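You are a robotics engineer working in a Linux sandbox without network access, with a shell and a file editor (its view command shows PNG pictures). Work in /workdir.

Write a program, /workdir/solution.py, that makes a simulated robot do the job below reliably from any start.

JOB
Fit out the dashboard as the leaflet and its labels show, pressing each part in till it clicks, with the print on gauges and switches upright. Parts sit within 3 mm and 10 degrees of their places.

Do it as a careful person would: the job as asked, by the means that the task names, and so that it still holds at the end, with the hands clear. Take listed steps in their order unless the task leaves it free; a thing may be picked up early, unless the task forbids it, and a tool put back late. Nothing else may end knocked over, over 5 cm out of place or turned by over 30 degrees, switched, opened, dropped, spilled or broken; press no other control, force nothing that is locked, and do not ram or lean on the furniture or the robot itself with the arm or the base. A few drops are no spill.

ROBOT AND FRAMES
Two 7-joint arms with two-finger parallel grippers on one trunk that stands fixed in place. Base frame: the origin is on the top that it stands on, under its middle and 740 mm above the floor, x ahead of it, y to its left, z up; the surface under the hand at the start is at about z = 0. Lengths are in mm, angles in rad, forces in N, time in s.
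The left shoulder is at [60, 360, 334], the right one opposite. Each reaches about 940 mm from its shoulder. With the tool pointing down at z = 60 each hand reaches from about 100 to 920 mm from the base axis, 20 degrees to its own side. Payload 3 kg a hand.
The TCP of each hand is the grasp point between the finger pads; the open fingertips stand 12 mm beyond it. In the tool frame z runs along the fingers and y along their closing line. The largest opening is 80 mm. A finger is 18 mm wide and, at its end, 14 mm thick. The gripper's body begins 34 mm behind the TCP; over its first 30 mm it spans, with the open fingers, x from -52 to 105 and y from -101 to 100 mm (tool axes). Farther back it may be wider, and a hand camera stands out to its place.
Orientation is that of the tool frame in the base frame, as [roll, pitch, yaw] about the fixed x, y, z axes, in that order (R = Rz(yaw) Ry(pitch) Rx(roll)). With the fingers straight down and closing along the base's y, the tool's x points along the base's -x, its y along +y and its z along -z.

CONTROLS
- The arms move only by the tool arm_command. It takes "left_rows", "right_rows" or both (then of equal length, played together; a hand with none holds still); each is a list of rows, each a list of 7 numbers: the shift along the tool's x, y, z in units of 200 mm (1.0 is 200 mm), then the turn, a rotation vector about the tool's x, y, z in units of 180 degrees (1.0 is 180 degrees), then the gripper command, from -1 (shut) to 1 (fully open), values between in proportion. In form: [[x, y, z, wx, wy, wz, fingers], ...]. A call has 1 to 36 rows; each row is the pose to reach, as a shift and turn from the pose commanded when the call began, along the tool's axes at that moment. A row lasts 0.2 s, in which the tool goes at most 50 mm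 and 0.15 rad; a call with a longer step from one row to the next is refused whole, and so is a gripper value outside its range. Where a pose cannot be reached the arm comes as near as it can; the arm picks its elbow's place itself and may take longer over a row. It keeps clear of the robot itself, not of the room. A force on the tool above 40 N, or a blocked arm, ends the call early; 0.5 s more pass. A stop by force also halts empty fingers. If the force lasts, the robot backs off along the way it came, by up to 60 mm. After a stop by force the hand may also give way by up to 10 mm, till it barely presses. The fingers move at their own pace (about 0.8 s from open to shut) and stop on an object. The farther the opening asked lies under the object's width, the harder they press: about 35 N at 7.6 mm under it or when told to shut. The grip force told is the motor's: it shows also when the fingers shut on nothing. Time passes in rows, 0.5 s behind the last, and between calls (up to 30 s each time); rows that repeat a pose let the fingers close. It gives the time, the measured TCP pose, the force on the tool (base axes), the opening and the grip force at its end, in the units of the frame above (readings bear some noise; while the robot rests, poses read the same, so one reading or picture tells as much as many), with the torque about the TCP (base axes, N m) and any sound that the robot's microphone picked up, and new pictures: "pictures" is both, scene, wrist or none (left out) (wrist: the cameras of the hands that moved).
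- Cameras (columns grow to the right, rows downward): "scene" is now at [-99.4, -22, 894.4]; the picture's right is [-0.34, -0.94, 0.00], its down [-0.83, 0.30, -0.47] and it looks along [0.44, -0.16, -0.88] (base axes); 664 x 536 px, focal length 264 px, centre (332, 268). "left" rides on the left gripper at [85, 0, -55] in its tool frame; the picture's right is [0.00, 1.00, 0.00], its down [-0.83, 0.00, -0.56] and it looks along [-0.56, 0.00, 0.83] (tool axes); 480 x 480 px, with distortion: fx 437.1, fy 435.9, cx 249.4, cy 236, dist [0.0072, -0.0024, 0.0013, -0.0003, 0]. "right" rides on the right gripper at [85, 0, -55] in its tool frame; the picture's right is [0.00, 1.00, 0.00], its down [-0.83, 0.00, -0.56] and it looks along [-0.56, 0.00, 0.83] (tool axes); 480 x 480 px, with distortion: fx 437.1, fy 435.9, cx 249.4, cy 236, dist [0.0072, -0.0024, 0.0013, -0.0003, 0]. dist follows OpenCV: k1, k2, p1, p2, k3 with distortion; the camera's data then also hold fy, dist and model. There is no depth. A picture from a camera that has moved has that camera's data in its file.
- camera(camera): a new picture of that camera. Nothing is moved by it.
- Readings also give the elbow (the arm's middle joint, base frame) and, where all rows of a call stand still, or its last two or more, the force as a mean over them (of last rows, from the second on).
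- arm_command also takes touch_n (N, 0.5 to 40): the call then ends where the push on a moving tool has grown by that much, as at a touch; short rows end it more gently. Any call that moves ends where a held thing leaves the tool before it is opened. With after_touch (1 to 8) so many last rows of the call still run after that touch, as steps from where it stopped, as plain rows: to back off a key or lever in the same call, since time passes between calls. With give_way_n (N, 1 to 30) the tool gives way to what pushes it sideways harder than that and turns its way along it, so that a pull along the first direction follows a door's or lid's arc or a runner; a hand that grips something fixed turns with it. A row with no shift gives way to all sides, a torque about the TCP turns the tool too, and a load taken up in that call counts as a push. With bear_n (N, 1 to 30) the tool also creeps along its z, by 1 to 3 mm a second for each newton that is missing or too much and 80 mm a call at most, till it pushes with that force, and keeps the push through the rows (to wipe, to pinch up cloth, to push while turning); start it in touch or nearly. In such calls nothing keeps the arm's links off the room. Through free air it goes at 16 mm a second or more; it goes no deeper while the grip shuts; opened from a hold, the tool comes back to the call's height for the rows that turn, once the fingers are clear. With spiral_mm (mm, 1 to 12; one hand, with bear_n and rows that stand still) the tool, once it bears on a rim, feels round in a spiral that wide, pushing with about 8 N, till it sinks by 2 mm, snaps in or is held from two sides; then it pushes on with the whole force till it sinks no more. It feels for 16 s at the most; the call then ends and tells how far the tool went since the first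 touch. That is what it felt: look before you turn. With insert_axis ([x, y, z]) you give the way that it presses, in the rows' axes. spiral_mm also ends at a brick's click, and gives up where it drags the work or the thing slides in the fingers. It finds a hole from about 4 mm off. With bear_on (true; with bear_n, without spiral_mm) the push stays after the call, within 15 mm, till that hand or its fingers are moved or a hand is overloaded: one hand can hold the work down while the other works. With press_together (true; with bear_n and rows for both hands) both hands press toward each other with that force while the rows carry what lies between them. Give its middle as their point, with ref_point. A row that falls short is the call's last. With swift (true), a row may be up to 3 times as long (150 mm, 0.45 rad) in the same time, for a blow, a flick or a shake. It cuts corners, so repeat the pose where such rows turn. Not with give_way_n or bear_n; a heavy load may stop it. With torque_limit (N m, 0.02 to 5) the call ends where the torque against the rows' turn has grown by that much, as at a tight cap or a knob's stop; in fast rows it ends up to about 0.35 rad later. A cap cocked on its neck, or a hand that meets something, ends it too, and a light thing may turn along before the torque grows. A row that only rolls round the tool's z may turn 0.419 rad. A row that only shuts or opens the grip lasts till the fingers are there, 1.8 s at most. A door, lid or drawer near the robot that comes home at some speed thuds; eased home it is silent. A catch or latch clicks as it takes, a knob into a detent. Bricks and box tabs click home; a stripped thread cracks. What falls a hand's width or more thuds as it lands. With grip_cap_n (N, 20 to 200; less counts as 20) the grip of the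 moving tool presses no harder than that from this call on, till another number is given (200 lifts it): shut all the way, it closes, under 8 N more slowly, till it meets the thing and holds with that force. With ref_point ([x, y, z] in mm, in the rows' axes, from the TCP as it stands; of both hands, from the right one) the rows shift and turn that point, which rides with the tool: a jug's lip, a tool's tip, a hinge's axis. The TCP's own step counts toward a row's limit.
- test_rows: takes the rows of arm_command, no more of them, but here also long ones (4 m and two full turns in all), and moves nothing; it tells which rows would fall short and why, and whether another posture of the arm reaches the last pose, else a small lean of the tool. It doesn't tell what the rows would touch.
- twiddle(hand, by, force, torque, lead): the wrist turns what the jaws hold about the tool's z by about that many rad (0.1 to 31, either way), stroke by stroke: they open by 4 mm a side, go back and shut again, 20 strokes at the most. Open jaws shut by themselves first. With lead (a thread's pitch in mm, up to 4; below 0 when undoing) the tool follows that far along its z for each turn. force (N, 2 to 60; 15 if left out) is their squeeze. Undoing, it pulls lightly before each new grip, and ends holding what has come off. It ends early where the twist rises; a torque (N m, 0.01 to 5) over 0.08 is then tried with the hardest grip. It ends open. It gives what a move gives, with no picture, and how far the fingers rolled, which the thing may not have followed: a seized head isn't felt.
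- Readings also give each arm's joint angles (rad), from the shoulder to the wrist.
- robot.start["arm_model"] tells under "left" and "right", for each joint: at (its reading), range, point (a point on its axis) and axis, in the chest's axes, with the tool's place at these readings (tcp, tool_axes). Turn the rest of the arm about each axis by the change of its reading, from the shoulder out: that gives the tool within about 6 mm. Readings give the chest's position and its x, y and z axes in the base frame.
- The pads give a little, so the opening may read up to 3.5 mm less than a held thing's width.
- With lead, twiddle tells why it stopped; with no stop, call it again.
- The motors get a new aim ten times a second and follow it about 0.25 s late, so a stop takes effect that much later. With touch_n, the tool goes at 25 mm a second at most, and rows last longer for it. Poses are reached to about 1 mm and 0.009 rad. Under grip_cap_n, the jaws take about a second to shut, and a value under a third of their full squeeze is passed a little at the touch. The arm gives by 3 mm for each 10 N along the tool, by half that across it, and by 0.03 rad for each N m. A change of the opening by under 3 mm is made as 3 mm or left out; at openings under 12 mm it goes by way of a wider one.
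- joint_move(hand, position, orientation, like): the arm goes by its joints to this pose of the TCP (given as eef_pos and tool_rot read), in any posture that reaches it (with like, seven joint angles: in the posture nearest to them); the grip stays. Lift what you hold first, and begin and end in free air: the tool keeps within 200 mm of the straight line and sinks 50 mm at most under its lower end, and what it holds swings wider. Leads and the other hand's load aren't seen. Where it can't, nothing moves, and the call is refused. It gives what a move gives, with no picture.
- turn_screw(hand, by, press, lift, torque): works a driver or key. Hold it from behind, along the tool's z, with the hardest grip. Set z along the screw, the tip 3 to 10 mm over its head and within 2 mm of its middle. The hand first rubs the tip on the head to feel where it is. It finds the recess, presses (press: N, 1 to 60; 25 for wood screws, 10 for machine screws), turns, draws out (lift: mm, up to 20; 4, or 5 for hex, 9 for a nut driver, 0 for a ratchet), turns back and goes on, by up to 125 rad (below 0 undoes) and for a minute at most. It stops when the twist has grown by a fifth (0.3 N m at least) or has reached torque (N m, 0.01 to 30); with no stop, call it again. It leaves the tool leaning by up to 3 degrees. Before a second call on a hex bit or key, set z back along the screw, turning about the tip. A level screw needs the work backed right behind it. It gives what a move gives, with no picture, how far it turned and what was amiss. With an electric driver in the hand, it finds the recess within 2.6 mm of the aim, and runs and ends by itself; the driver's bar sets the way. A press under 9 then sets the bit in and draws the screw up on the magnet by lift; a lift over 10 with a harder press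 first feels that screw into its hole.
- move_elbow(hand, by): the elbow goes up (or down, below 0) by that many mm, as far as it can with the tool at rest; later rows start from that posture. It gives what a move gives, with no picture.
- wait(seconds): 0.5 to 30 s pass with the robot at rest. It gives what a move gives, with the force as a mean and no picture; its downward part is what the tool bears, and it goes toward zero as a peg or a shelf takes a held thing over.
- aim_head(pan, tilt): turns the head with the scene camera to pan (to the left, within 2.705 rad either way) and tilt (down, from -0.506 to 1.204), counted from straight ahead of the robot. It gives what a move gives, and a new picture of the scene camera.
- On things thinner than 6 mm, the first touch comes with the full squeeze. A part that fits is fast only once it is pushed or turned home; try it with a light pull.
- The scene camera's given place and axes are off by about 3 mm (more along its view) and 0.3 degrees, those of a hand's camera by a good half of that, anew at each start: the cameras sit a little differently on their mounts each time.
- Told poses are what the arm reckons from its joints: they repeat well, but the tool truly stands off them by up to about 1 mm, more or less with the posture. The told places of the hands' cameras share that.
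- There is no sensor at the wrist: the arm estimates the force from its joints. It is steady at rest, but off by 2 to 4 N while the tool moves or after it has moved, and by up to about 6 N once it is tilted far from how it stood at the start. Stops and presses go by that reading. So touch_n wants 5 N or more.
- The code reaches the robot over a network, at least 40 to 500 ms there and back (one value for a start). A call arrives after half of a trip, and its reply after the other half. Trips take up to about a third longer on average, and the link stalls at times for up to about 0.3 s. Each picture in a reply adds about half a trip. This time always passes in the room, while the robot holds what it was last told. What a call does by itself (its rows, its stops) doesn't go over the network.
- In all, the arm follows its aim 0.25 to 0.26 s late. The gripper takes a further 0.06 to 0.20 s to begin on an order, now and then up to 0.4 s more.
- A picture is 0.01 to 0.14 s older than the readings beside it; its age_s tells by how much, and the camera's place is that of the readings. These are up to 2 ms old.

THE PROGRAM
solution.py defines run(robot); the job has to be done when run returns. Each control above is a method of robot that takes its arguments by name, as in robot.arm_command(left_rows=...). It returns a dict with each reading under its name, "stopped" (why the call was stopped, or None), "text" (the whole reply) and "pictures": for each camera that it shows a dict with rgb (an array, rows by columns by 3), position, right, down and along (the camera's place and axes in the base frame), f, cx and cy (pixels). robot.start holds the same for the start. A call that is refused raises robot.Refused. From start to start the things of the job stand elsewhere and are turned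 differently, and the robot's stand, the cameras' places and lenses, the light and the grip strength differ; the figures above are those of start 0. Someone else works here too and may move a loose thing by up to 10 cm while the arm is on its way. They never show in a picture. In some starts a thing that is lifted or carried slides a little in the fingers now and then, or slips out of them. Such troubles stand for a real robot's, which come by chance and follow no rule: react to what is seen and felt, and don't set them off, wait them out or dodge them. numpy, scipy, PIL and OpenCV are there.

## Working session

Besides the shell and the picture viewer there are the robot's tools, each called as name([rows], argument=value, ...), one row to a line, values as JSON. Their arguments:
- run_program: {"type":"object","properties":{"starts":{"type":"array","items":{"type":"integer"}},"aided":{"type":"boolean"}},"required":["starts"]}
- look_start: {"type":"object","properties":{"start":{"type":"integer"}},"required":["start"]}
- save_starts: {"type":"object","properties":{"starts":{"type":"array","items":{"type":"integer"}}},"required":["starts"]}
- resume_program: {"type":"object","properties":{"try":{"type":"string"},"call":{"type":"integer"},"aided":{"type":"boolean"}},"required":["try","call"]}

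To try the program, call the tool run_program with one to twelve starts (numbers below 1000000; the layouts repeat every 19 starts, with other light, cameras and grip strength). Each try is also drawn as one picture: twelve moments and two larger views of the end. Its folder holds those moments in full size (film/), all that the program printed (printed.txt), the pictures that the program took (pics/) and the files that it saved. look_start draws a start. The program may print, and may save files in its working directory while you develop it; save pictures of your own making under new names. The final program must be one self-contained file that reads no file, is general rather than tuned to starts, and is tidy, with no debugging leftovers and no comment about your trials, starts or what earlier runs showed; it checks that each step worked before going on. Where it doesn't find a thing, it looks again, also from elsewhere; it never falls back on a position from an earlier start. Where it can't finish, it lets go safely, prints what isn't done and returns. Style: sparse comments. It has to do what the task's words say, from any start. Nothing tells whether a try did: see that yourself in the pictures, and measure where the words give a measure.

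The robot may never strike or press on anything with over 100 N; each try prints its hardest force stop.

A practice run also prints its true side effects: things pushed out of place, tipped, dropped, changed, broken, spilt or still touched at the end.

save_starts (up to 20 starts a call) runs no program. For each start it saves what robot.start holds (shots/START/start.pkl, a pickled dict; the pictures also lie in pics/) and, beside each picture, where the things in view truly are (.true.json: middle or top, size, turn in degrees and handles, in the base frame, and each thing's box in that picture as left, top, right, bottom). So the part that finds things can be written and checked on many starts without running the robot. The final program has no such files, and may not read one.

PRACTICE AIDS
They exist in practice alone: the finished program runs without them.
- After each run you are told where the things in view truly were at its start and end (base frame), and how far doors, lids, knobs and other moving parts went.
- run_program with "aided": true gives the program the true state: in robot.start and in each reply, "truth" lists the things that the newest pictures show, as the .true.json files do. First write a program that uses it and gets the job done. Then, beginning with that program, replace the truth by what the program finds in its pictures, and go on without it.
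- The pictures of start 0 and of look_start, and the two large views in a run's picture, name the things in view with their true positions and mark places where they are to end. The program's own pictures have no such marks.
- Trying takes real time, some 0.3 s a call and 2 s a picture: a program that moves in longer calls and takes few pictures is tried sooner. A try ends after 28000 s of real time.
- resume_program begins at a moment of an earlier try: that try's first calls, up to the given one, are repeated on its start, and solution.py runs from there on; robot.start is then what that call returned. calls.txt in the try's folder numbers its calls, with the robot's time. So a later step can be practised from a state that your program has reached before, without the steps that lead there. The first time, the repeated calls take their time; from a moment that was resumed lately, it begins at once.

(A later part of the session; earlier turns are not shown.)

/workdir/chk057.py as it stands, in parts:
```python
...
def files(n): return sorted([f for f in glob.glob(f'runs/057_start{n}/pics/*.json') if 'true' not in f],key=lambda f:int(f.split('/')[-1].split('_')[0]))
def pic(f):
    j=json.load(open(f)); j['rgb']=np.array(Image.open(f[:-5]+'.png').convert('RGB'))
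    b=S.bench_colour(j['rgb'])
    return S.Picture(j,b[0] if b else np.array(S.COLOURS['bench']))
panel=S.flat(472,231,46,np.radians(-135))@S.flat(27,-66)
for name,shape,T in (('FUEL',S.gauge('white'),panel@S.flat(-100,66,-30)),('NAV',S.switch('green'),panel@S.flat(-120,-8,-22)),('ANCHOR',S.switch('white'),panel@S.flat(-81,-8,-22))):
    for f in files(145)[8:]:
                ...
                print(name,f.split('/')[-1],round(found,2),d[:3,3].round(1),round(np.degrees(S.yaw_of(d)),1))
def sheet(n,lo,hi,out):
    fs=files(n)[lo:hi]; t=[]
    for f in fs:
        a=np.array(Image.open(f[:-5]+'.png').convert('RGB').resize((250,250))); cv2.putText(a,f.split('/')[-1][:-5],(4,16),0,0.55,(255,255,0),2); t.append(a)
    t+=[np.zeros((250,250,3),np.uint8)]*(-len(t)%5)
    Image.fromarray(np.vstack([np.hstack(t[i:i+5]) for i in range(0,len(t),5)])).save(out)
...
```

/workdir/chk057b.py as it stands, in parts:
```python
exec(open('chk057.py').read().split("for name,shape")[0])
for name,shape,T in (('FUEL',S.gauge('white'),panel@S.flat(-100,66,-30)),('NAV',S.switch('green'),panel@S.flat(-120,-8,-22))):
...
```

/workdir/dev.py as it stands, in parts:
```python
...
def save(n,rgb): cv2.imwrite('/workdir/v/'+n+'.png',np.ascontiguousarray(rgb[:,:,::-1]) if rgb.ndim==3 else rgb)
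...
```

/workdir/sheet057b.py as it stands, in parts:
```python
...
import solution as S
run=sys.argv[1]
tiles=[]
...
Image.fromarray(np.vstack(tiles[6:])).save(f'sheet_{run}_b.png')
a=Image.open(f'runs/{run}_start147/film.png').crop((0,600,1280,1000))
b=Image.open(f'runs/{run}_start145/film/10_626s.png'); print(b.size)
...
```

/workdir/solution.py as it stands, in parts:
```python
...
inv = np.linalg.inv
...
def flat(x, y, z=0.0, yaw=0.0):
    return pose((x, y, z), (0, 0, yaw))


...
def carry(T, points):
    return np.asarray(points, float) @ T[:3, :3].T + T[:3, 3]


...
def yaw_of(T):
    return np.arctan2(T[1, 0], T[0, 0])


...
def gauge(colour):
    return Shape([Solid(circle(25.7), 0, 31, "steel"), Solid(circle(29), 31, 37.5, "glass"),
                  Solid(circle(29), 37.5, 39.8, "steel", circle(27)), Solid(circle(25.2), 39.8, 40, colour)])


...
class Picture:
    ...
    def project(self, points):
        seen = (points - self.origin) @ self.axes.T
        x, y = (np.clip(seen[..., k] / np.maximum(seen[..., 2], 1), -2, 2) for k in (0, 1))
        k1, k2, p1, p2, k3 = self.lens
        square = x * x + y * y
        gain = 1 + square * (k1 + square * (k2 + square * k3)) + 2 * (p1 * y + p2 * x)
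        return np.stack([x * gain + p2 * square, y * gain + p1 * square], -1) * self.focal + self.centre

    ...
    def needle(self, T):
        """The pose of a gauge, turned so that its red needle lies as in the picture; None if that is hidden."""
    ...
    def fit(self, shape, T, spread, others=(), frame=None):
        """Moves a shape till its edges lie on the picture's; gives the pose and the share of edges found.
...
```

View /workdir/s146.png

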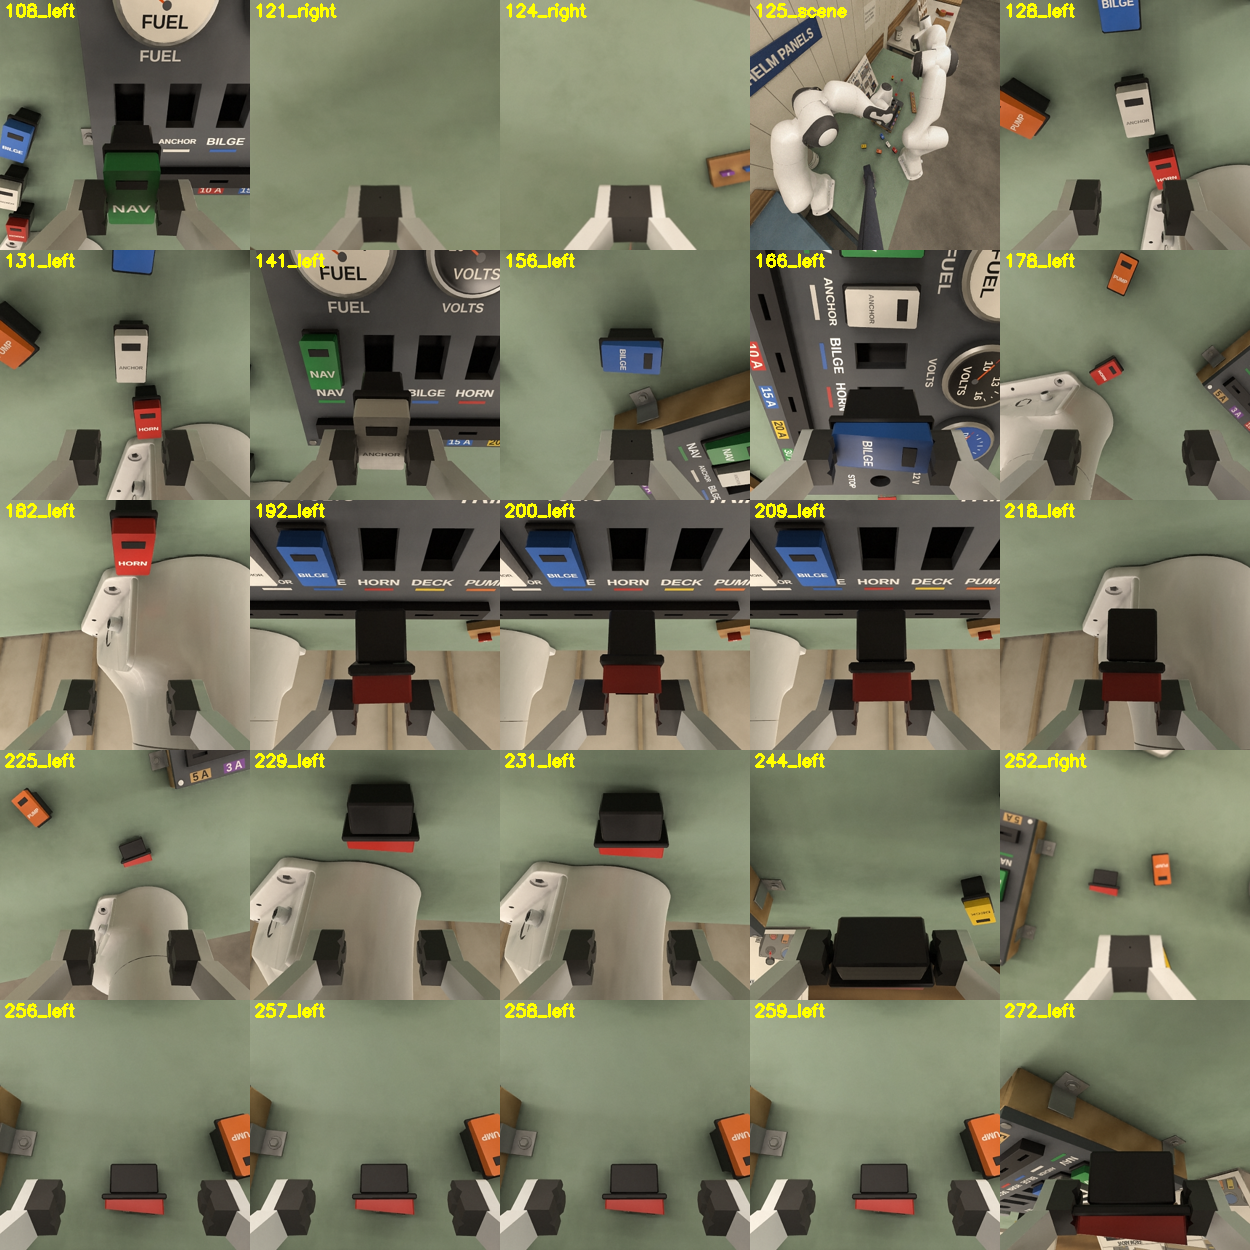

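View /workdir/s152.png

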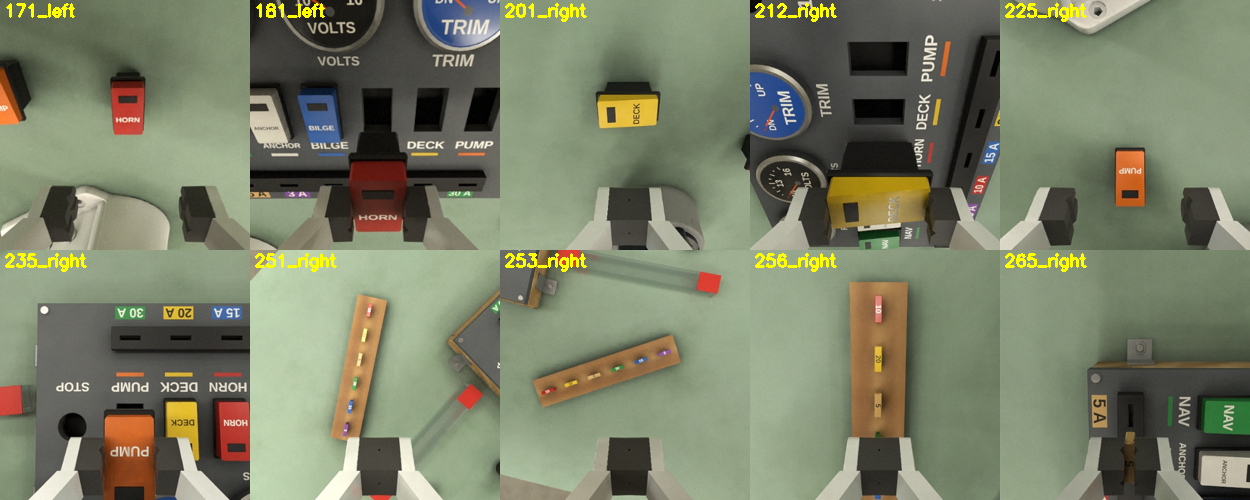

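View /workdir/s148.png

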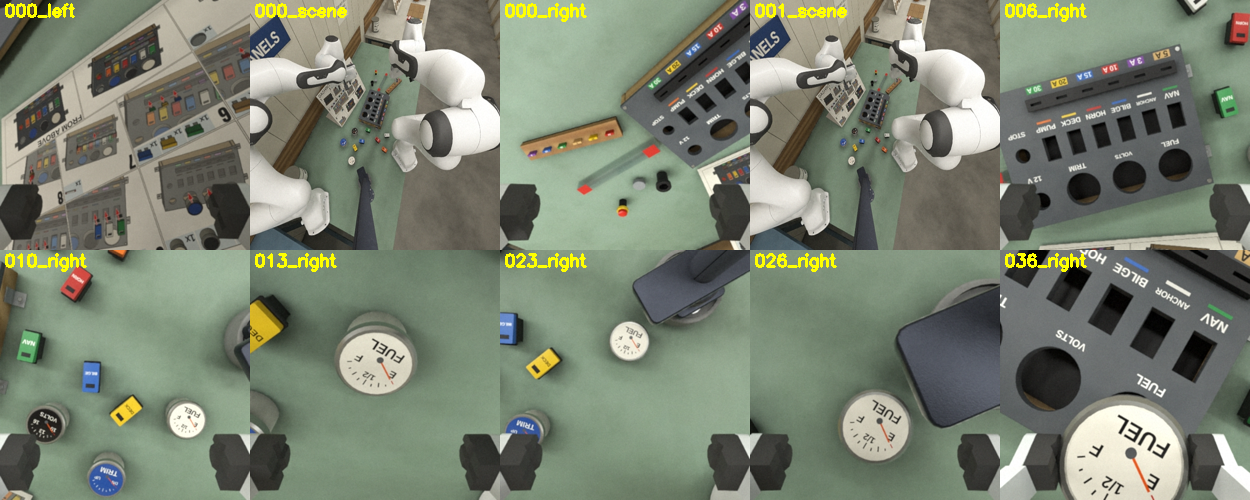

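run_program(starts=[153,154,155,156,157,158,159,160,161,162,163,164])

```text
start 153: the program ran to its end; ended at 626 s after 392 calls; force stops 1, the hardest at 40 N; side effects: none; picture: runs/058_start153/film.png
truly, at the start (base frame, mm): fuel gauge middle [359.0, 51.0, 20.0], turned -35.0 degrees; volt gauge middle [444.0, -34.0, 20.0], turned -56.0 degrees; trim gauge middle [250.0, 33.0, 20.0], turned -52.0 degrees; rocker switch middle [274.0, -117.0, 18.0], turned -43.0 degrees; blade fuse middle [538.0, -588.0, 19.0], turned -21.0 degrees; rocker switch middle [226.0, -229.0, 18.0], turned -80.0 degrees; blade fuse middle [639.0, -626.0, 19.0], turned -21.0 degrees; rocker switch middle [309.0, -52.0, 18.0], turned -59.0 degrees; blade fuse middle [470.0, -563.0, 19.0], turned -21.0 degrees; rocker switch middle [208.0, -150.0, 18.0], turned -68.0 degrees; blade fuse middle [605.0, -613.0, 19.0], turned -21.0 degrees; rocker switch middle [135.0, -39.0, 18.0], turned -40.0 degrees; blade fuse middle [504.0, -575.0, 19.0], turned -21.0 degrees; rocker switch middle [73.0, -165.0, 18.0], turned -54.0 degrees; blade fuse middle [571.0, -601.0, 19.0], turned -21.0 degrees; fuse cover middle [711.0, -556.0, 13.0], turned -61.0 degrees
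truly, at the end (base frame, mm): fuel gauge middle [425.0, -183.0, 36.0], turned -45.0 degrees; volt gauge middle [477.0, -235.0, 36.0], turned -43.0 degrees; trim gauge middle [528.0, -286.0, 36.0], turned -45.0 degrees; rocker switch middle [359.0, -221.0, 42.0], turned -45.0 degrees; rocker switch middle [386.0, -249.0, 42.0], turned -45.0 degrees; rocker switch middle [414.0, -276.0, 42.0], turned -45.0 degrees; rocker switch middle [441.0, -304.0, 42.0], turned -45.0 degrees; rocker switch middle [469.0, -332.0, 42.0], turned -44.0 degrees; rocker switch middle [496.0, -359.0, 42.0], turned -45.0 degrees; fuse cover middle [378.0, -340.0, 59.0], turned -45.0 degrees; power outlet middle [578.0, -334.0, 33.0], turned -20.0 degrees; outlet cap middle [578.0, -334.0, 57.0], turned -23.0 degrees; stop button middle [529.0, -392.0, 42.0], turned -38.0 degrees; panel leaflet middle [745.0, -169.0, 133.0], turned -58.0 degrees; fuse stand middle [555.0, -594.0, 8.0], turned -21.0 degrees
Not done: nothing

start 154: the program ran to its end; ended at 675 s after 406 calls; force stops 0; side effects: none; picture: runs/058_start154/film.png
truly, at the start (base frame, mm): fuel gauge middle [127.0, -1.0, 20.0], turned -11.0 degrees; volt gauge middle [329.0, -74.0, 20.0], turned -46.0 degrees; trim gauge middle [290.0, 54.0, 20.0], turned -53.0 degrees; rocker switch middle [303.0, -148.0, 18.0], turned -33.0 degrees; blade fuse middle [592.0, -630.0, 19.0], turned -38.0 degrees; rocker switch middle [205.0, -353.0, 18.0], turned -6.0 degrees; blade fuse middle [677.0, -697.0, 19.0], turned -38.0 degrees; rocker switch middle [222.0, -80.0, 18.0], turned -42.0 degrees; blade fuse middle [536.0, -586.0, 19.0], turned -38.0 degrees; rocker switch middle [156.0,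 -239.0, 18.0], turned -52.0 degrees; blade fuse middle [649.0, -675.0, 19.0], turned -38.0 degrees; rocker switch middle [230.0, 11.0, 18.0], turned -53.0 degrees; blade fuse middle [564.0, -608.0, 19.0], turned -38.0 degrees; rocker switch middle [165.0, -160.0, 18.0], turned -41.0 degrees; blade fuse middle [621.0, -653.0, 19.0], turned -38.0 degrees; fuse cover middle [704.0, -549.0, 13.0], turned -48.0 degrees
truly, at the end (base frame, mm): fuel gauge middle [425.0, -183.0, 36.0], turned -45.0 degrees; volt gauge middle [477.0, -235.0, 36.0], turned -44.0 degrees; trim gauge middle [528.0, -286.0, 36.0], turned -45.0 degrees; rocker switch middle [359.0, -221.0, 42.0], turned -45.0 degrees; rocker switch middle [386.0, -249.0, 42.0], turned -45.0 degrees; rocker switch middle [414.0, -276.0, 42.0], turned -45.0 degrees; rocker switch middle [441.0, -304.0, 42.0], turned -45.0 degrees; rocker switch middle [469.0, -332.0, 42.0], turned -45.0 degrees; rocker switch middle [496.0, -359.0, 42.0], turned -45.0 degrees; fuse cover middle [378.0, -340.0, 59.0], turned -45.0 degrees; power outlet middle [578.0, -334.0, 33.0], turned -62.0 degrees; outlet cap middle [578.0, -334.0, 57.0], turned -46.0 degrees; stop button middle [529.0, -392.0, 42.0], turned -84.0 degrees; panel leaflet middle [602.0, -78.0, 133.0], turned -34.0 degrees; fuse stand middle [607.0, -641.0, 8.0], turned -38.0 degrees
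Trying again: the fingers missed the NAV switch.
Not done: nothing

start 155: the program ran to its end; ended at 751 s after 398 calls; force stops 1, the hardest at 40 N; side effects: none; picture: runs/058_start155/film.png
truly, at the start (base frame, mm): fuel gauge middle [357.0, 50.0, 20.0], turned -66.0 degrees; volt gauge middle [331.0, -83.0, 20.0], turned -48.0 degrees; trim gauge middle [260.0, -4.0, 20.0], turned -41.0 degrees; rocker switch middle [280.0, -135.0, 18.0], turned -31.0 degrees; blade fuse middle [464.0, -557.0, 19.0], turned -59.0 degrees; rocker switch middle [203.0, -348.0, 18.0], turned -10.0 degrees; blade fuse middle [520.0, -649.0, 19.0], turned -59.0 degrees; rocker switch middle [216.0, -81.0, 18.0], turned -50.0 degrees; blade fuse middle [427.0, -495.0, 19.0], turned -59.0 degrees; rocker switch middle [152.0, -225.0, 18.0], turned -39.0 degrees; blade fuse middle [501.0, -619.0, 19.0], turned -59.0 degrees; rocker switch middle [200.0, -163.0, 18.0], turned -52.0 degrees; blade fuse middle [445.0, -526.0, 19.0], turned -59.0 degrees; rocker switch middle [130.0, -57.0, 18.0], turned -30.0 degrees; blade fuse middle [483.0, -588.0, 19.0], turned -59.0 degrees; fuse cover middle [663.0, -544.0, 13.0], turned -34.0 degrees
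truly, at the end (base frame, mm): fuel gauge middle [425.0, -183.0, 36.0], turned -44.0 degrees; volt gauge middle [477.0, -235.0, 36.0], turned -45.0 degrees; trim gauge middle [528.0, -286.0, 36.0], turned -45.0 degrees; rocker switch middle [359.0, -221.0, 42.0], turned -45.0 degrees; blade fuse middle [309.0, -271.0, 58.0], turned -44.0 degrees; rocker switch middle [386.0, -249.0, 42.0], turned -44.0 degrees; blade fuse middle [336.0, -298.0, 58.0], turned -45.0 degrees; rocker switch middle [414.0, -276.0, 42.0], turned -45.0 degrees; rocker switch middle [441.0, -304.0, 42.0], turned -45.0 degrees; blade fuse middle [392.0, -354.0, 58.0], turned -45.0 degrees; rocker switch middle [469.0, -332.0, 42.0], turned -45.0 degrees; rocker switch middle [496.0, -359.0, 42.0], turned -45.0 degrees; blade fuse middle [447.0, -409.0, 59.0], turned -45.0 degrees; fuse cover middle [378.0, -340.0, 59.0], turned -45.0 degrees; power outlet middle [578.0, -334.0, 33.0], turned -36.0 degrees; outlet cap middle [578.0, -334.0, 57.0], turned -60.0 degrees
Not done: nothing

start 156: the program ran to its end; ended at 743 s after 403 calls; force stops 0; side effects: none; picture: runs/058_start156/film.png
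truly, at the start (base frame, mm): fuel gauge middle [345.0, 71.0, 20.0], turned -41.0 degrees; volt gauge middle [431.0, -57.0, 20.0], turned -13.0 degrees; trim gauge middle [250.0, 13.0, 20.0], turned -49.0 degrees; rocker switch middle [338.0, -88.0, 18.0], turned -55.0 degrees; blade fuse middle [535.0, -604.0, 19.0], turned -68.0 degrees; rocker switch middle [213.0, -355.0, 18.0], turned -84.0 degrees; blade fuse middle [576.0, -704.0, 19.0], turned -68.0 degrees; rocker switch middle [314.0, -27.0, 18.0], turned -46.0 degrees; blade fuse middle [507.0, -538.0, 19.0], turned -68.0 degrees; rocker switch middle [203.0, -196.0, 18.0], turned -26.0 degrees; blade fuse middle [562.0, -671.0, 19.0], turned -68.0 degrees; rocker switch middle [232.0, -71.0, 18.0], turned -39.0 degrees; blade fuse middle [521.0, -571.0, 19.0], turned -68.0 degrees; rocker switch middle [135.0, -48.0, 18.0], turned -39.0 degrees; blade fuse middle [549.0, -638.0, 19.0], turned -68.0 degrees; fuse cover middle [690.0, -581.0, 13.0], turned -42.0 degrees
truly, at the end (base frame, mm): fuel gauge middle [425.0, -183.0, 36.0], turned -45.0 degrees; volt gauge middle [477.0, -235.0, 36.0], turned -45.0 degrees; trim gauge middle [528.0, -286.0, 36.0], turned -45.0 degrees; rocker switch middle [359.0, -221.0, 42.0], turned -45.0 degrees; rocker switch middle [386.0, -249.0, 42.0], turned -45.0 degrees; rocker switch middle [414.0, -276.0, 42.0], turned -45.0 degrees; rocker switch middle [441.0, -304.0, 42.0], turned -45.0 degrees; rocker switch middle [469.0, -332.0, 42.0], turned -45.0 degrees; rocker switch middle [496.0, -359.0, 42.0], turned -45.0 degrees; fuse cover middle [378.0, -340.0, 59.0], turned -45.0 degrees; power outlet middle [578.0, -334.0, 33.0], turned -24.0 degrees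; outlet cap middle [578.0, -334.0, 57.0], turned -41.0 degrees; stop button middle [529.0, -392.0, 42.0], turned -81.0 degrees; panel leaflet middle [711.0, -226.0, 133.0], turned -44.0 degrees; fuse stand middle [542.0, -621.0, 8.0], turned -68.0 degrees
Not done: nothing

start 157: the program ran to its end; ended at 631 s after 384 calls; force stops 0; side effects: none; picture: runs/058_start157/film.png
truly, at the start (base frame, mm): fuel gauge middle [158.0, 50.0, 20.0], turned -55.0 degrees; volt gauge middle [393.0, -52.0, 20.0], turned -21.0 degrees; trim gauge middle [322.0, 64.0, 20.0], turned -48.0 degrees; rocker switch middle [327.0, -152.0, 18.0], turned -54.0 degrees; blade fuse middle [625.0, -556.0, 19.0], turned -44.0 degrees; rocker switch middle [251.0, -183.0, 18.0], turned -45.0 degrees; blade fuse middle [703.0, -631.0, 19.0], turned -44.0 degrees; rocker switch middle [286.0, -61.0, 18.0], turned -72.0 degrees; blade fuse middle [573.0, -507.0, 19.0], turned -44.0 degrees; rocker switch middle [166.0, -165.0, 18.0], turned -41.0 degrees; blade fuse middle [677.0, -606.0, 19.0], turned -44.0 degrees; rocker switch middle [177.0, -33.0, 18.0], turned -26.0 degrees; blade fuse middle [599.0, -532.0, 19.0], turned -44.0 degrees; rocker switch middle [205.0, -104.0, 18.0], turned -58.0 degrees; blade fuse middle [651.0, -581.0, 19.0], turned -44.0 degrees; fuse cover middle [684.0, -514.0, 13.0], turned -48.0 degrees
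truly, at the end (base frame, mm): fuel gauge middle [425.0, -183.0, 36.0], turned -44.0 degrees; volt gauge middle [477.0, -235.0, 36.0], turned -45.0 degrees; trim gauge middle [528.0, -286.0, 36.0], turned -45.0 degrees; rocker switch middle [359.0, -221.0, 42.0], turned -45.0 degrees; rocker switch middle [386.0, -249.0, 42.0], turned -45.0 degrees; rocker switch middle [414.0, -276.0, 42.0], turned -45.0 degrees; blade fuse middle [364.0, -326.0, 58.0], turned -45.0 degrees; rocker switch middle [441.0, -304.0, 42.0], turned -45.0 degrees; rocker switch middle [469.0, -332.0, 42.0], turned -45.0 degrees; blade fuse middle [420.0, -381.0, 58.0], turned -45.0 degrees; rocker switch middle [496.0, -359.0, 42.0], turned -45.0 degrees; fuse cover middle [378.0, -340.0, 59.0], turned -45.0 degrees; power outlet middle [578.0, -334.0, 33.0], turned -63.0 degrees; outlet cap middle [578.0, -334.0, 57.0], turned -41.0 degrees; stop button middle [529.0, -392.0, 42.0], turned -57.0 degrees; panel leaflet middle [765.0, -157.0, 133.0], turned -43.0 degrees
Not done: nothing

start 158: the program ran to its end; ended at 699 s after 395 calls; force stops 1, the hardest at 40 N; side effects: none; picture: runs/058_start158/film.png
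truly, at the start (base frame, mm): fuel gauge middle [129.0, 16.0, 20.0], turned -76.0 degrees; volt gauge middle [360.0, -76.0, 20.0], turned -53.0 degrees; trim gauge middle [288.0, -20.0, 20.0], turned -43.0 degrees; rocker switch middle [307.0, -148.0, 18.0], turned -21.0 degrees; blade fuse middle [575.0, -548.0, 19.0], turned -25.0 degrees; rocker switch middle [190.0, -255.0, 18.0], turned -26.0 degrees; blade fuse middle [673.0, -595.0, 19.0], turned -25.0 degrees; rocker switch middle [243.0, -197.0, 18.0], turned -59.0 degrees; blade fuse middle [510.0, -518.0, 19.0], turned -25.0 degrees; rocker switch middle [109.0, -225.0, 18.0], turned -27.0 degrees; blade fuse middle [640.0, -579.0, 19.0], turned -25.0 degrees; rocker switch middle [182.0, -144.0, 18.0], turned -66.0 degrees; blade fuse middle [542.0, -533.0, 19.0], turned -25.0 degrees; rocker switch middle [115.0, -109.0, 18.0], turned -58.0 degrees; blade fuse middle [607.0, -564.0, 19.0], turned -25.0 degrees; fuse cover middle [700.0, -520.0, 13.0], turned -48.0 degrees
truly, at the end (base frame, mm): fuel gauge middle [425.0, -183.0, 36.0], turned -45.0 degrees; volt gauge middle [477.0, -235.0, 36.0], turned -44.0 degrees; trim gauge middle [528.0, -286.0, 36.0], turned -44.0 degrees; rocker switch middle [359.0, -221.0, 42.0], turned -45.0 degrees; rocker switch middle [386.0, -249.0, 42.0], turned -45.0 degrees; rocker switch middle [414.0, -276.0, 42.0], turned -45.0 degrees; blade fuse middle [364.0, -325.0, 59.0], turned -45.0 degrees; rocker switch middle [441.0, -304.0, 42.0], turned -45.0 degrees; rocker switch middle [469.0, -332.0, 42.0], turned -45.0 degrees; rocker switch middle [496.0, -359.0, 42.0], turned -45.0 degrees; fuse cover middle [378.0, -340.0, 59.0], turned -45.0 degrees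; power outlet middle [578.0, -334.0, 33.0], turned -59.0 degrees; outlet cap middle [578.0, -334.0, 57.0], turned -44.0 degrees; stop button middle [529.0, -392.0, 42.0], turned -29.0 degrees; panel leaflet middle [627.0, -110.0, 133.0], turned -50.0 degrees; fuse stand middle [591.0, -556.0, 8.0], turned -25.0 degrees
Trying again: the fingers missed the ANCHOR switch.
Not done: nothing

start 159: the program ran to its end; ended at 746 s after 382 calls; force stops 0; side effects: none; picture: runs/058_start159/film.png
truly, at the start (base frame, mm): fuel gauge middle [133.0, 31.0, 20.0], turned -26.0 degrees; volt gauge middle [331.0, -68.0, 20.0], turned -49.0 degrees; trim gauge middle [287.0, 12.0, 20.0], turned -25.0 degrees; rocker switch middle [273.0, -140.0, 18.0], turned -45.0 degrees; blade fuse middle [542.0, -575.0, 19.0], turned -24.0 degrees; rocker switch middle [175.0, -263.0, 18.0], turned -56.0 degrees; blade fuse middle [641.0, -618.0, 19.0], turned -24.0 degrees; rocker switch middle [223.0, -87.0, 18.0], turned -40.0 degrees; blade fuse middle [476.0, -546.0, 19.0], turned -24.0 degrees; rocker switch middle [235.0, -200.0, 18.0], turned -21.0 degrees; blade fuse middle [608.0, -604.0, 19.0], turned -24.0 degrees; rocker switch middle [209.0, -32.0, 18.0], turned -55.0 degrees; blade fuse middle [509.0, -561.0, 19.0], turned -24.0 degrees; rocker switch middle [150.0, -137.0, 18.0], turned -64.0 degrees; blade fuse middle [575.0, -589.0, 19.0], turned -24.0 degrees; fuse cover middle [696.0, -567.0, 13.0], turned -47.0 degrees
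truly, at the end (base frame, mm): fuel gauge middle [425.0, -183.0, 36.0], turned -44.0 degrees; volt gauge middle [477.0, -235.0, 36.0], turned -45.0 degrees; trim gauge middle [528.0, -286.0, 36.0], turned -45.0 degrees; rocker switch middle [359.0, -221.0, 42.0], turned -45.0 degrees; rocker switch middle [386.0, -249.0, 42.0], turned -45.0 degrees; rocker switch middle [414.0, -276.0, 42.0], turned -45.0 degrees; rocker switch middle [441.0, -304.0, 42.0], turned -45.0 degrees; rocker switch middle [469.0, -332.0, 42.0], turned -45.0 degrees; rocker switch middle [496.0, -359.0, 42.0], turned -45.0 degrees; fuse cover middle [378.0, -340.0, 59.0], turned -45.0 degrees; power outlet middle [578.0, -334.0, 33.0], turned -27.0 degrees; outlet cap middle [578.0, -334.0, 57.0], turned -21.0 degrees; stop button middle [529.0, -392.0, 42.0], turned -30.0 degrees; fuse stand middle [558.0, -582.0, 8.0], turned -24.0 degrees; panel leaflet middle [644.0, -45.0, 133.0], turned -53.0 degrees
Not done: nothing

start 160: the program ran to its end; ended at 777 s after 399 calls; force stops 1, the hardest at 40 N; side effects: none; picture: runs/058_start160/film.png
truly, at the start (base frame, mm): fuel gauge middle [378.0, 55.0, 20.0], turned -16.0 degrees; volt gauge middle [466.0, -78.0, 20.0], turned -63.0 degrees; trim gauge middle [334.0, -66.0, 20.0], turned -54.0 degrees; rocker switch middle [280.0, -142.0, 18.0], turned -47.0 degrees; blade fuse middle [583.0, -620.0, 19.0], turned -29.0 degrees; rocker switch middle [242.0, -214.0, 18.0], turned -60.0 degrees; blade fuse middle [678.0, -672.0, 19.0], turned -29.0 degrees; rocker switch middle [291.0, -22.0, 18.0], turned -44.0 degrees; blade fuse middle [520.0, -585.0, 19.0], turned -29.0 degrees; rocker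 switch middle [116.0, -227.0, 18.0], turned -34.0 degrees; blade fuse middle [647.0, -654.0, 19.0], turned -29.0 degrees; rocker switch middle [235.0, 53.0, 18.0], turned -74.0 degrees; blade fuse middle [552.0, -602.0, 19.0], turned -29.0 degrees; rocker switch middle [149.0, -12.0, 18.0], turned -10.0 degrees; blade fuse middle [615.0, -637.0, 19.0], turned -29.0 degrees; fuse cover middle [674.0, -533.0, 13.0], turned -37.0 degrees
truly, at the end (base frame, mm): fuel gauge middle [425.0, -183.0, 36.0], turned -46.0 degrees; volt gauge middle [477.0, -235.0, 36.0], turned -44.0 degrees; trim gauge middle [528.0, -286.0, 36.0], turned -45.0 degrees; rocker switch middle [359.0, -221.0, 42.0], turned -45.0 degrees; rocker switch middle [386.0, -249.0, 42.0], turned -45.0 degrees; rocker switch middle [414.0, -276.0, 42.0], turned -45.0 degrees; rocker switch middle [441.0, -304.0, 42.0], turned -45.0 degrees; rocker switch middle [469.0, -332.0, 42.0], turned -45.0 degrees; rocker switch middle [496.0, -359.0, 42.0], turned -45.0 degrees; fuse cover middle [378.0, -340.0, 59.0], turned -45.0 degrees; power outlet middle [578.0, -334.0, 33.0], turned -81.0 degrees; outlet cap middle [578.0, -334.0, 57.0], turned -53.0 degrees; stop button middle [529.0, -392.0, 42.0], turned -63.0 degrees; panel leaflet middle [699.0, -99.0, 133.0], turned -45.0 degrees; fuse stand middle [599.0, -628.0, 8.0], turned -29.0 degrees
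Not done: nothing

start 161: the program ran to its end; ended at 774 s after 437 calls; force stops 1, the hardest at 40 N; side effects: none; picture: runs/058_start161/film.png
truly, at the start (base frame, mm): fuel gauge middle [115.0, 10.0, 20.0], turned -37.0 degrees; volt gauge middle [349.0, -86.0, 20.0], turned -45.0 degrees; trim gauge middle [304.0, 61.0, 20.0], turned -21.0 degrees; rocker switch middle [279.0, -133.0, 18.0], turned -81.0 degrees; rocker switch middle [196.0, -204.0, 18.0], turned -79.0 degrees; rocker switch middle [218.0, -88.0, 18.0], turned -45.0 degrees; rocker switch middle [165.0, -127.0, 18.0], turned -45.0 degrees; rocker switch middle [255.0, -10.0, 18.0], turned -32.0 degrees; rocker switch middle [102.0, -247.0, 18.0], turned -68.0 degrees; fuse cover middle [684.0, -578.0, 13.0], turned -74.0 degrees; power outlet middle [617.0, -428.0, 22.0], turned -62.0 degrees; outlet cap middle [763.0, -465.0, 9.0], turned -22.0 degrees; stop button middle [761.0, -374.0, 22.0], turned -44.0 degrees; panel leaflet middle [619.0, -68.0, 133.0], turned -28.0 degrees; fuse stand middle [532.0, -632.0, 8.0], turned -24.0 degrees
truly, at the end (base frame, mm): fuel gauge middle [425.0, -183.0, 36.0], turned -45.0 degrees; volt gauge middle [477.0, -235.0, 36.0], turned -45.0 degrees; trim gauge middle [528.0, -286.0, 36.0], turned -43.0 degrees; rocker switch middle [359.0, -221.0, 42.0], turned -45.0 degrees; rocker switch middle [386.0, -249.0, 42.0], turned -46.0 degrees; rocker switch middle [414.0, -276.0, 42.0], turned -45.0 degrees; blade fuse middle [364.0, -325.0, 58.0], turned -45.0 degrees; rocker switch middle [441.0, -304.0, 42.0], turned -45.0 degrees; rocker switch middle [469.0, -332.0, 42.0], turned -45.0 degrees; blade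 fuse middle [420.0, -382.0, 58.0], turned -45.0 degrees; rocker switch middle [496.0, -359.0, 42.0], turned -45.0 degrees; fuse cover middle [378.0, -340.0, 59.0], turned -45.0 degrees; power outlet middle [578.0, -334.0, 33.0], turned -62.0 degrees; outlet cap middle [578.0, -334.0, 57.0], turned -20.0 degrees; stop button middle [529.0, -392.0, 42.0], turned -45.0 degrees; panel leaflet middle [619.0, -68.0, 133.0], turned -28.0 degrees
Trying again: the fingers missed the TRIM gauge.
The TRIM gauge slipped out of the hand.
Not done: nothing

start 162: the program ran to its end; ended at 815 s after 445 calls; force stops 0; side effects: none; picture: runs/058_start162/film.png
truly, at the start (base frame, mm): fuel gauge middle [109.0, 1.0, 20.0], turned -31.0 degrees; volt gauge middle [369.0, -44.0, 20.0], turned -39.0 degrees; trim gauge middle [260.0, 21.0, 20.0], turned -74.0 degrees; rocker switch middle [312.0, -148.0, 18.0], turned -63.0 degrees; blade fuse middle [569.0, -580.0, 19.0], turned -66.0 degrees; rocker switch middle [217.0, -242.0, 18.0], turned -15.0 degrees; blade fuse middle [613.0, -678.0, 19.0], turned -66.0 degrees; rocker switch middle [278.0, -79.0, 18.0], turned -30.0 degrees; rocker switch middle [113.0, -175.0, 18.0], turned -25.0 degrees; blade fuse middle [598.0, -646.0, 19.0], turned -66.0 degrees; rocker switch middle [179.0, -41.0, 18.0], turned -41.0 degrees; rocker switch middle [79.0, -124.0, 18.0], turned -59.0 degrees; blade fuse middle [584.0, -613.0, 19.0], turned -66.0 degrees; fuse cover middle [693.0, -564.0, 13.0], turned -38.0 degrees; power outlet middle [664.0, -427.0, 22.0], turned -16.0 degrees; outlet cap middle [720.0, -478.0, 9.0], turned -56.0 degrees
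truly, at the end (base frame, mm): fuel gauge middle [425.0, -183.0, 36.0], turned -45.0 degrees; volt gauge middle [477.0, -235.0, 36.0], turned -45.0 degrees; trim gauge middle [528.0, -286.0, 36.0], turned -46.0 degrees; rocker switch middle [359.0, -221.0, 42.0], turned -45.0 degrees; rocker switch middle [386.0, -249.0, 42.0], turned -45.0 degrees; rocker switch middle [414.0, -276.0, 42.0], turned -45.0 degrees; rocker switch middle [441.0, -304.0, 42.0], turned -45.0 degrees; rocker switch middle [469.0, -332.0, 42.0], turned -45.0 degrees; rocker switch middle [496.0, -359.0, 42.0], turned -45.0 degrees; fuse cover middle [378.0, -340.0, 59.0], turned -45.0 degrees; power outlet middle [578.0, -334.0, 33.0], turned -16.0 degrees; outlet cap middle [578.0, -334.0, 57.0], turned -56.0 degrees; stop button middle [529.0, -392.0, 42.0], turned -70.0 degrees; panel leaflet middle [655.0, -86.0, 133.0], turned -47.0 degrees; fuse stand middle [576.0, -596.0, 8.0], turned -66.0 degrees
Trying again: the fingers missed the FUEL gauge.
The BILGE switch slipped out of the hand.
Trying again: the right arm does not reach the PUMP switch.
Trying again: the right arm does not reach the PUMP switch.
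Not done: nothing

start 163: the program ran to its end; ended at 1071 s after 495 calls; force stops 0; side effects: none; picture: runs/058_start163/film.png
truly, at the start (base frame, mm): fuel gauge middle [349.0, 67.0, 20.0], turned -81.0 degrees; volt gauge middle [426.0, -34.0, 20.0], turned -19.0 degrees; trim gauge middle [344.0, -78.0, 20.0], turned -55.0 degrees; rocker switch middle [267.0, -137.0, 18.0], turned -41.0 degrees; blade fuse middle [457.0, -564.0, 19.0], turned -7.0 degrees; rocker switch middle [229.0, -324.0, 18.0], turned -75.0 degrees; blade fuse middle [564.0, -577.0, 19.0], turned -7.0 degrees; rocker switch middle [230.0, -193.0, 18.0], turned -29.0 degrees; rocker switch middle [210.0, -119.0, 18.0], turned -57.0 degrees; blade fuse middle [529.0, -573.0, 19.0], turned -7.0 degrees; rocker switch middle [227.0, 34.0, 18.0], turned -79.0 degrees; blade fuse middle [421.0, -560.0, 19.0], turned -7.0 degrees; rocker switch middle [90.0, -145.0, 18.0], turned -58.0 degrees; blade fuse middle [493.0, -568.0, 19.0], turned -7.0 degrees; fuse cover middle [678.0, -572.0, 13.0], turned -54.0 degrees; power outlet middle [675.0, -316.0, 22.0], turned -39.0 degrees
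truly, at the end (base frame, mm): fuel gauge middle [425.0, -183.0, 36.0], turned -45.0 degrees; volt gauge middle [477.0, -235.0, 36.0], turned -46.0 degrees; trim gauge middle [528.0, -286.0, 36.0], turned -45.0 degrees; rocker switch middle [359.0, -221.0, 42.0], turned -45.0 degrees; rocker switch middle [386.0, -249.0, 42.0], turned -45.0 degrees; rocker switch middle [414.0, -276.0, 42.0], turned -45.0 degrees; rocker switch middle [441.0, -304.0, 42.0], turned -45.0 degrees; rocker switch middle [469.0, -332.0, 42.0], turned -46.0 degrees; rocker switch middle [496.0, -359.0, 42.0], turned -45.0 degrees; fuse cover middle [378.0, -340.0, 59.0], turned -45.0 degrees; power outlet middle [578.0, -334.0, 33.0], turned -39.0 degrees; outlet cap middle [578.0, -334.0, 57.0], turned -9.0 degrees; stop button middle [529.0, -392.0, 42.0], turned -20.0 degrees; panel leaflet middle [677.0, -27.0, 133.0], turned -46.0 degrees; fuse stand middle [475.0, -566.0, 8.0], turned -7.0 degrees
The DECK switch slipped out of the hand.
Trying again: the PUMP switch does not go in.
Not done: nothing

start 164: the program ran to its end; ended at 736 s after 386 calls; force stops 2, the hardest at 40 N; side effects: none; picture: runs/058_start164/film.png
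truly, at the start (base frame, mm): fuel gauge middle [818.0, 421.0, 20.0], turned -124.0 degrees; volt gauge middle [612.0, 226.0, 20.0], turned -115.0 degrees; trim gauge middle [638.0, 346.0, 20.0], turned -165.0 degrees; rocker switch middle [564.0, 391.0, 18.0], turned -142.0 degrees; rocker switch middle [374.0, 474.0, 18.0], turned -130.0 degrees; rocker switch middle [495.0, 462.0, 18.0], turned -139.0 degrees; rocker switch middle [428.0, 548.0, 18.0], turned -126.0 degrees; rocker switch middle [575.0, 518.0, 18.0], turned -150.0 degrees; rocker switch middle [683.0, 534.0, 18.0], turned -134.0 degrees; fuse cover middle [192.0, 28.0, 13.0], turned -133.0 degrees; power outlet middle [327.0, 19.0, 22.0], turned -168.0 degrees; outlet cap middle [254.0, -44.0, 9.0], turned -117.0 degrees; stop button middle [268.0, -120.0, 22.0], turned -167.0 degrees; panel leaflet middle [557.0, -62.0, 133.0], turned -138.0 degrees
truly, at the end (base frame, mm): trim gauge middle [421.0, 179.0, 36.0], turned -133.0 degrees; rocker switch middle [458.0, 321.0, 42.0], turned -135.0 degrees; rocker switch middle [431.0, 293.0, 42.0], turned -135.0 degrees; rocker switch middle [403.0, 266.0, 42.0], turned -135.0 degrees; rocker switch middle [375.0, 238.0, 42.0], turned -135.0 degrees; rocker switch middle [348.0, 211.0, 42.0], turned -135.0 degrees; fuse cover middle [367.0, 329.0, 59.0], turned -135.0 degrees; power outlet middle [373.0, 129.0, 33.0], turned -168.0 degrees; outlet cap middle [373.0, 129.0, 57.0], turned -117.0 degrees; stop button middle [315.0, 178.0, 42.0], turned -171.0 degrees; panel leaflet middle [557.0, -62.0, 133.0], turned -138.0 degrees; fuse stand middle [126.0, 151.0, 8.0], turned -113.0 degrees
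Not done: nothing
```

```bash
cd /workdir && cat > chk058.py <<'E'
src=open('sheet057b.py').read().split("a=Image.open(f'runs/{run}_start147")[0].replace("sys.argv[1]","'058'")
exec(src)
exec(open('chk057.py').read().split("for name,shape")[0].replace('057','058'))
for name,shape,T in (('FUEL',S.gauge('white'),panel@S.flat(-100,66,-30)),('VOLTS',S.gauge('dark'),panel@S.flat(-27,66,-30)),('TRIM',S.gauge('blue'),panel@S.flat(46,66,-30))):
    for f in files(164)[11:]:
        if 'scene' in f: continue
        p=pic(f); px=p.project(S.carry(T,[0,0,shape.size[2]]))
        if px.min()>40 and px[0]<440 and px[1]<360:
            A,found=p.fit(shape,T,np.array([3,3,3,0,0,0.05]),[(S.PANEL,panel)])
            A=p.needle(A)
            if A is not None and found>0.6:
                d=np.linalg.inv(T)@A
                print(name,f.split('/')[-1],px.round(),round(found,2),d[:3,3].round(1),round(np.degrees(S.yaw_of(d)),1))
exec('def sheet'+open('chk057.py').read().split('def sheet')[1].split('print(')[0])
names=[f.split('/')[-1][:-5] for f in files(163)]; print(len(names),names)
a=Image.open('runs/058_start155/film.png').crop((640,600,1280,1000))
b=Image.open('runs/058_start164/film/'+sorted(__import__('os').listdir('runs/058_start164/film'))[-2]); w,h=b.size
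b=b.crop((int(w*.36),int(h*.30),int(w*.70),int(h*.64))).resize((640,400),Image.LANCZOS)
out=Image.new('RGB',(1280,400)); out.paste(a,(0,0)); out.paste(b,(640,0)); out.save('sheet_058_c.png')
sheet(163,22,47,'s163.png')
E
python chk058.py; md5sum solution.py runs/058_start164/solution.py
```

```text
FUEL 132_left.json [ 53. 270.] 1.0 [0.8 0.1 1. ] 0.5
FUEL 152_left.json [ 78. 341.] 0.94 [0.8 0.1 1.1] 0.8
VOLTS 176_left.json [ 60. 279.] 1.0 [0.2 0.7 0.4] -0.4
VOLTS 196_left.json [ 80. 349.] 0.88 [-0.3  0.4 -0. ] -0.0
TRIM 215_left.json [ 60. 289.] 0.99 [0.4 0.6 0.3] 1.9
64 ['000_left', '000_scene', '000_right', '001_scene', '004_right', '008_left', '011_left', '013_left', '023_left', '042_left', '044_left', '054_left', '075_right', '086_right', '107_left', '117_left', '131_left', '142_left', '157_left', '167_left', '179_left', '189_left', '205_right', '218_right', '222_left', '232_left', '241_right', '243_right', '252_right', '262_left', '264_left', '273_left', '282_right', '284_right', '294_right', '303_right', '313_right', '320_right', '328_right', '335_right', '342_left', '344_left', '355_left', '365_right', '369_right', '378_right', '388_right', '397_right', '405_right', '414_right', '422_right', '430_right', '439_right', '447_right', '455_right', '464_right', '472_right', '480_right', '490_right', '498_right', '511_right', '520_right', '534_right', '543_right']
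1be261e991d94e4a64404aa09bfee9cb  solution.py
1be261e991d94e4a64404aa09bfee9cb  runs/058_start164/solution.py
```

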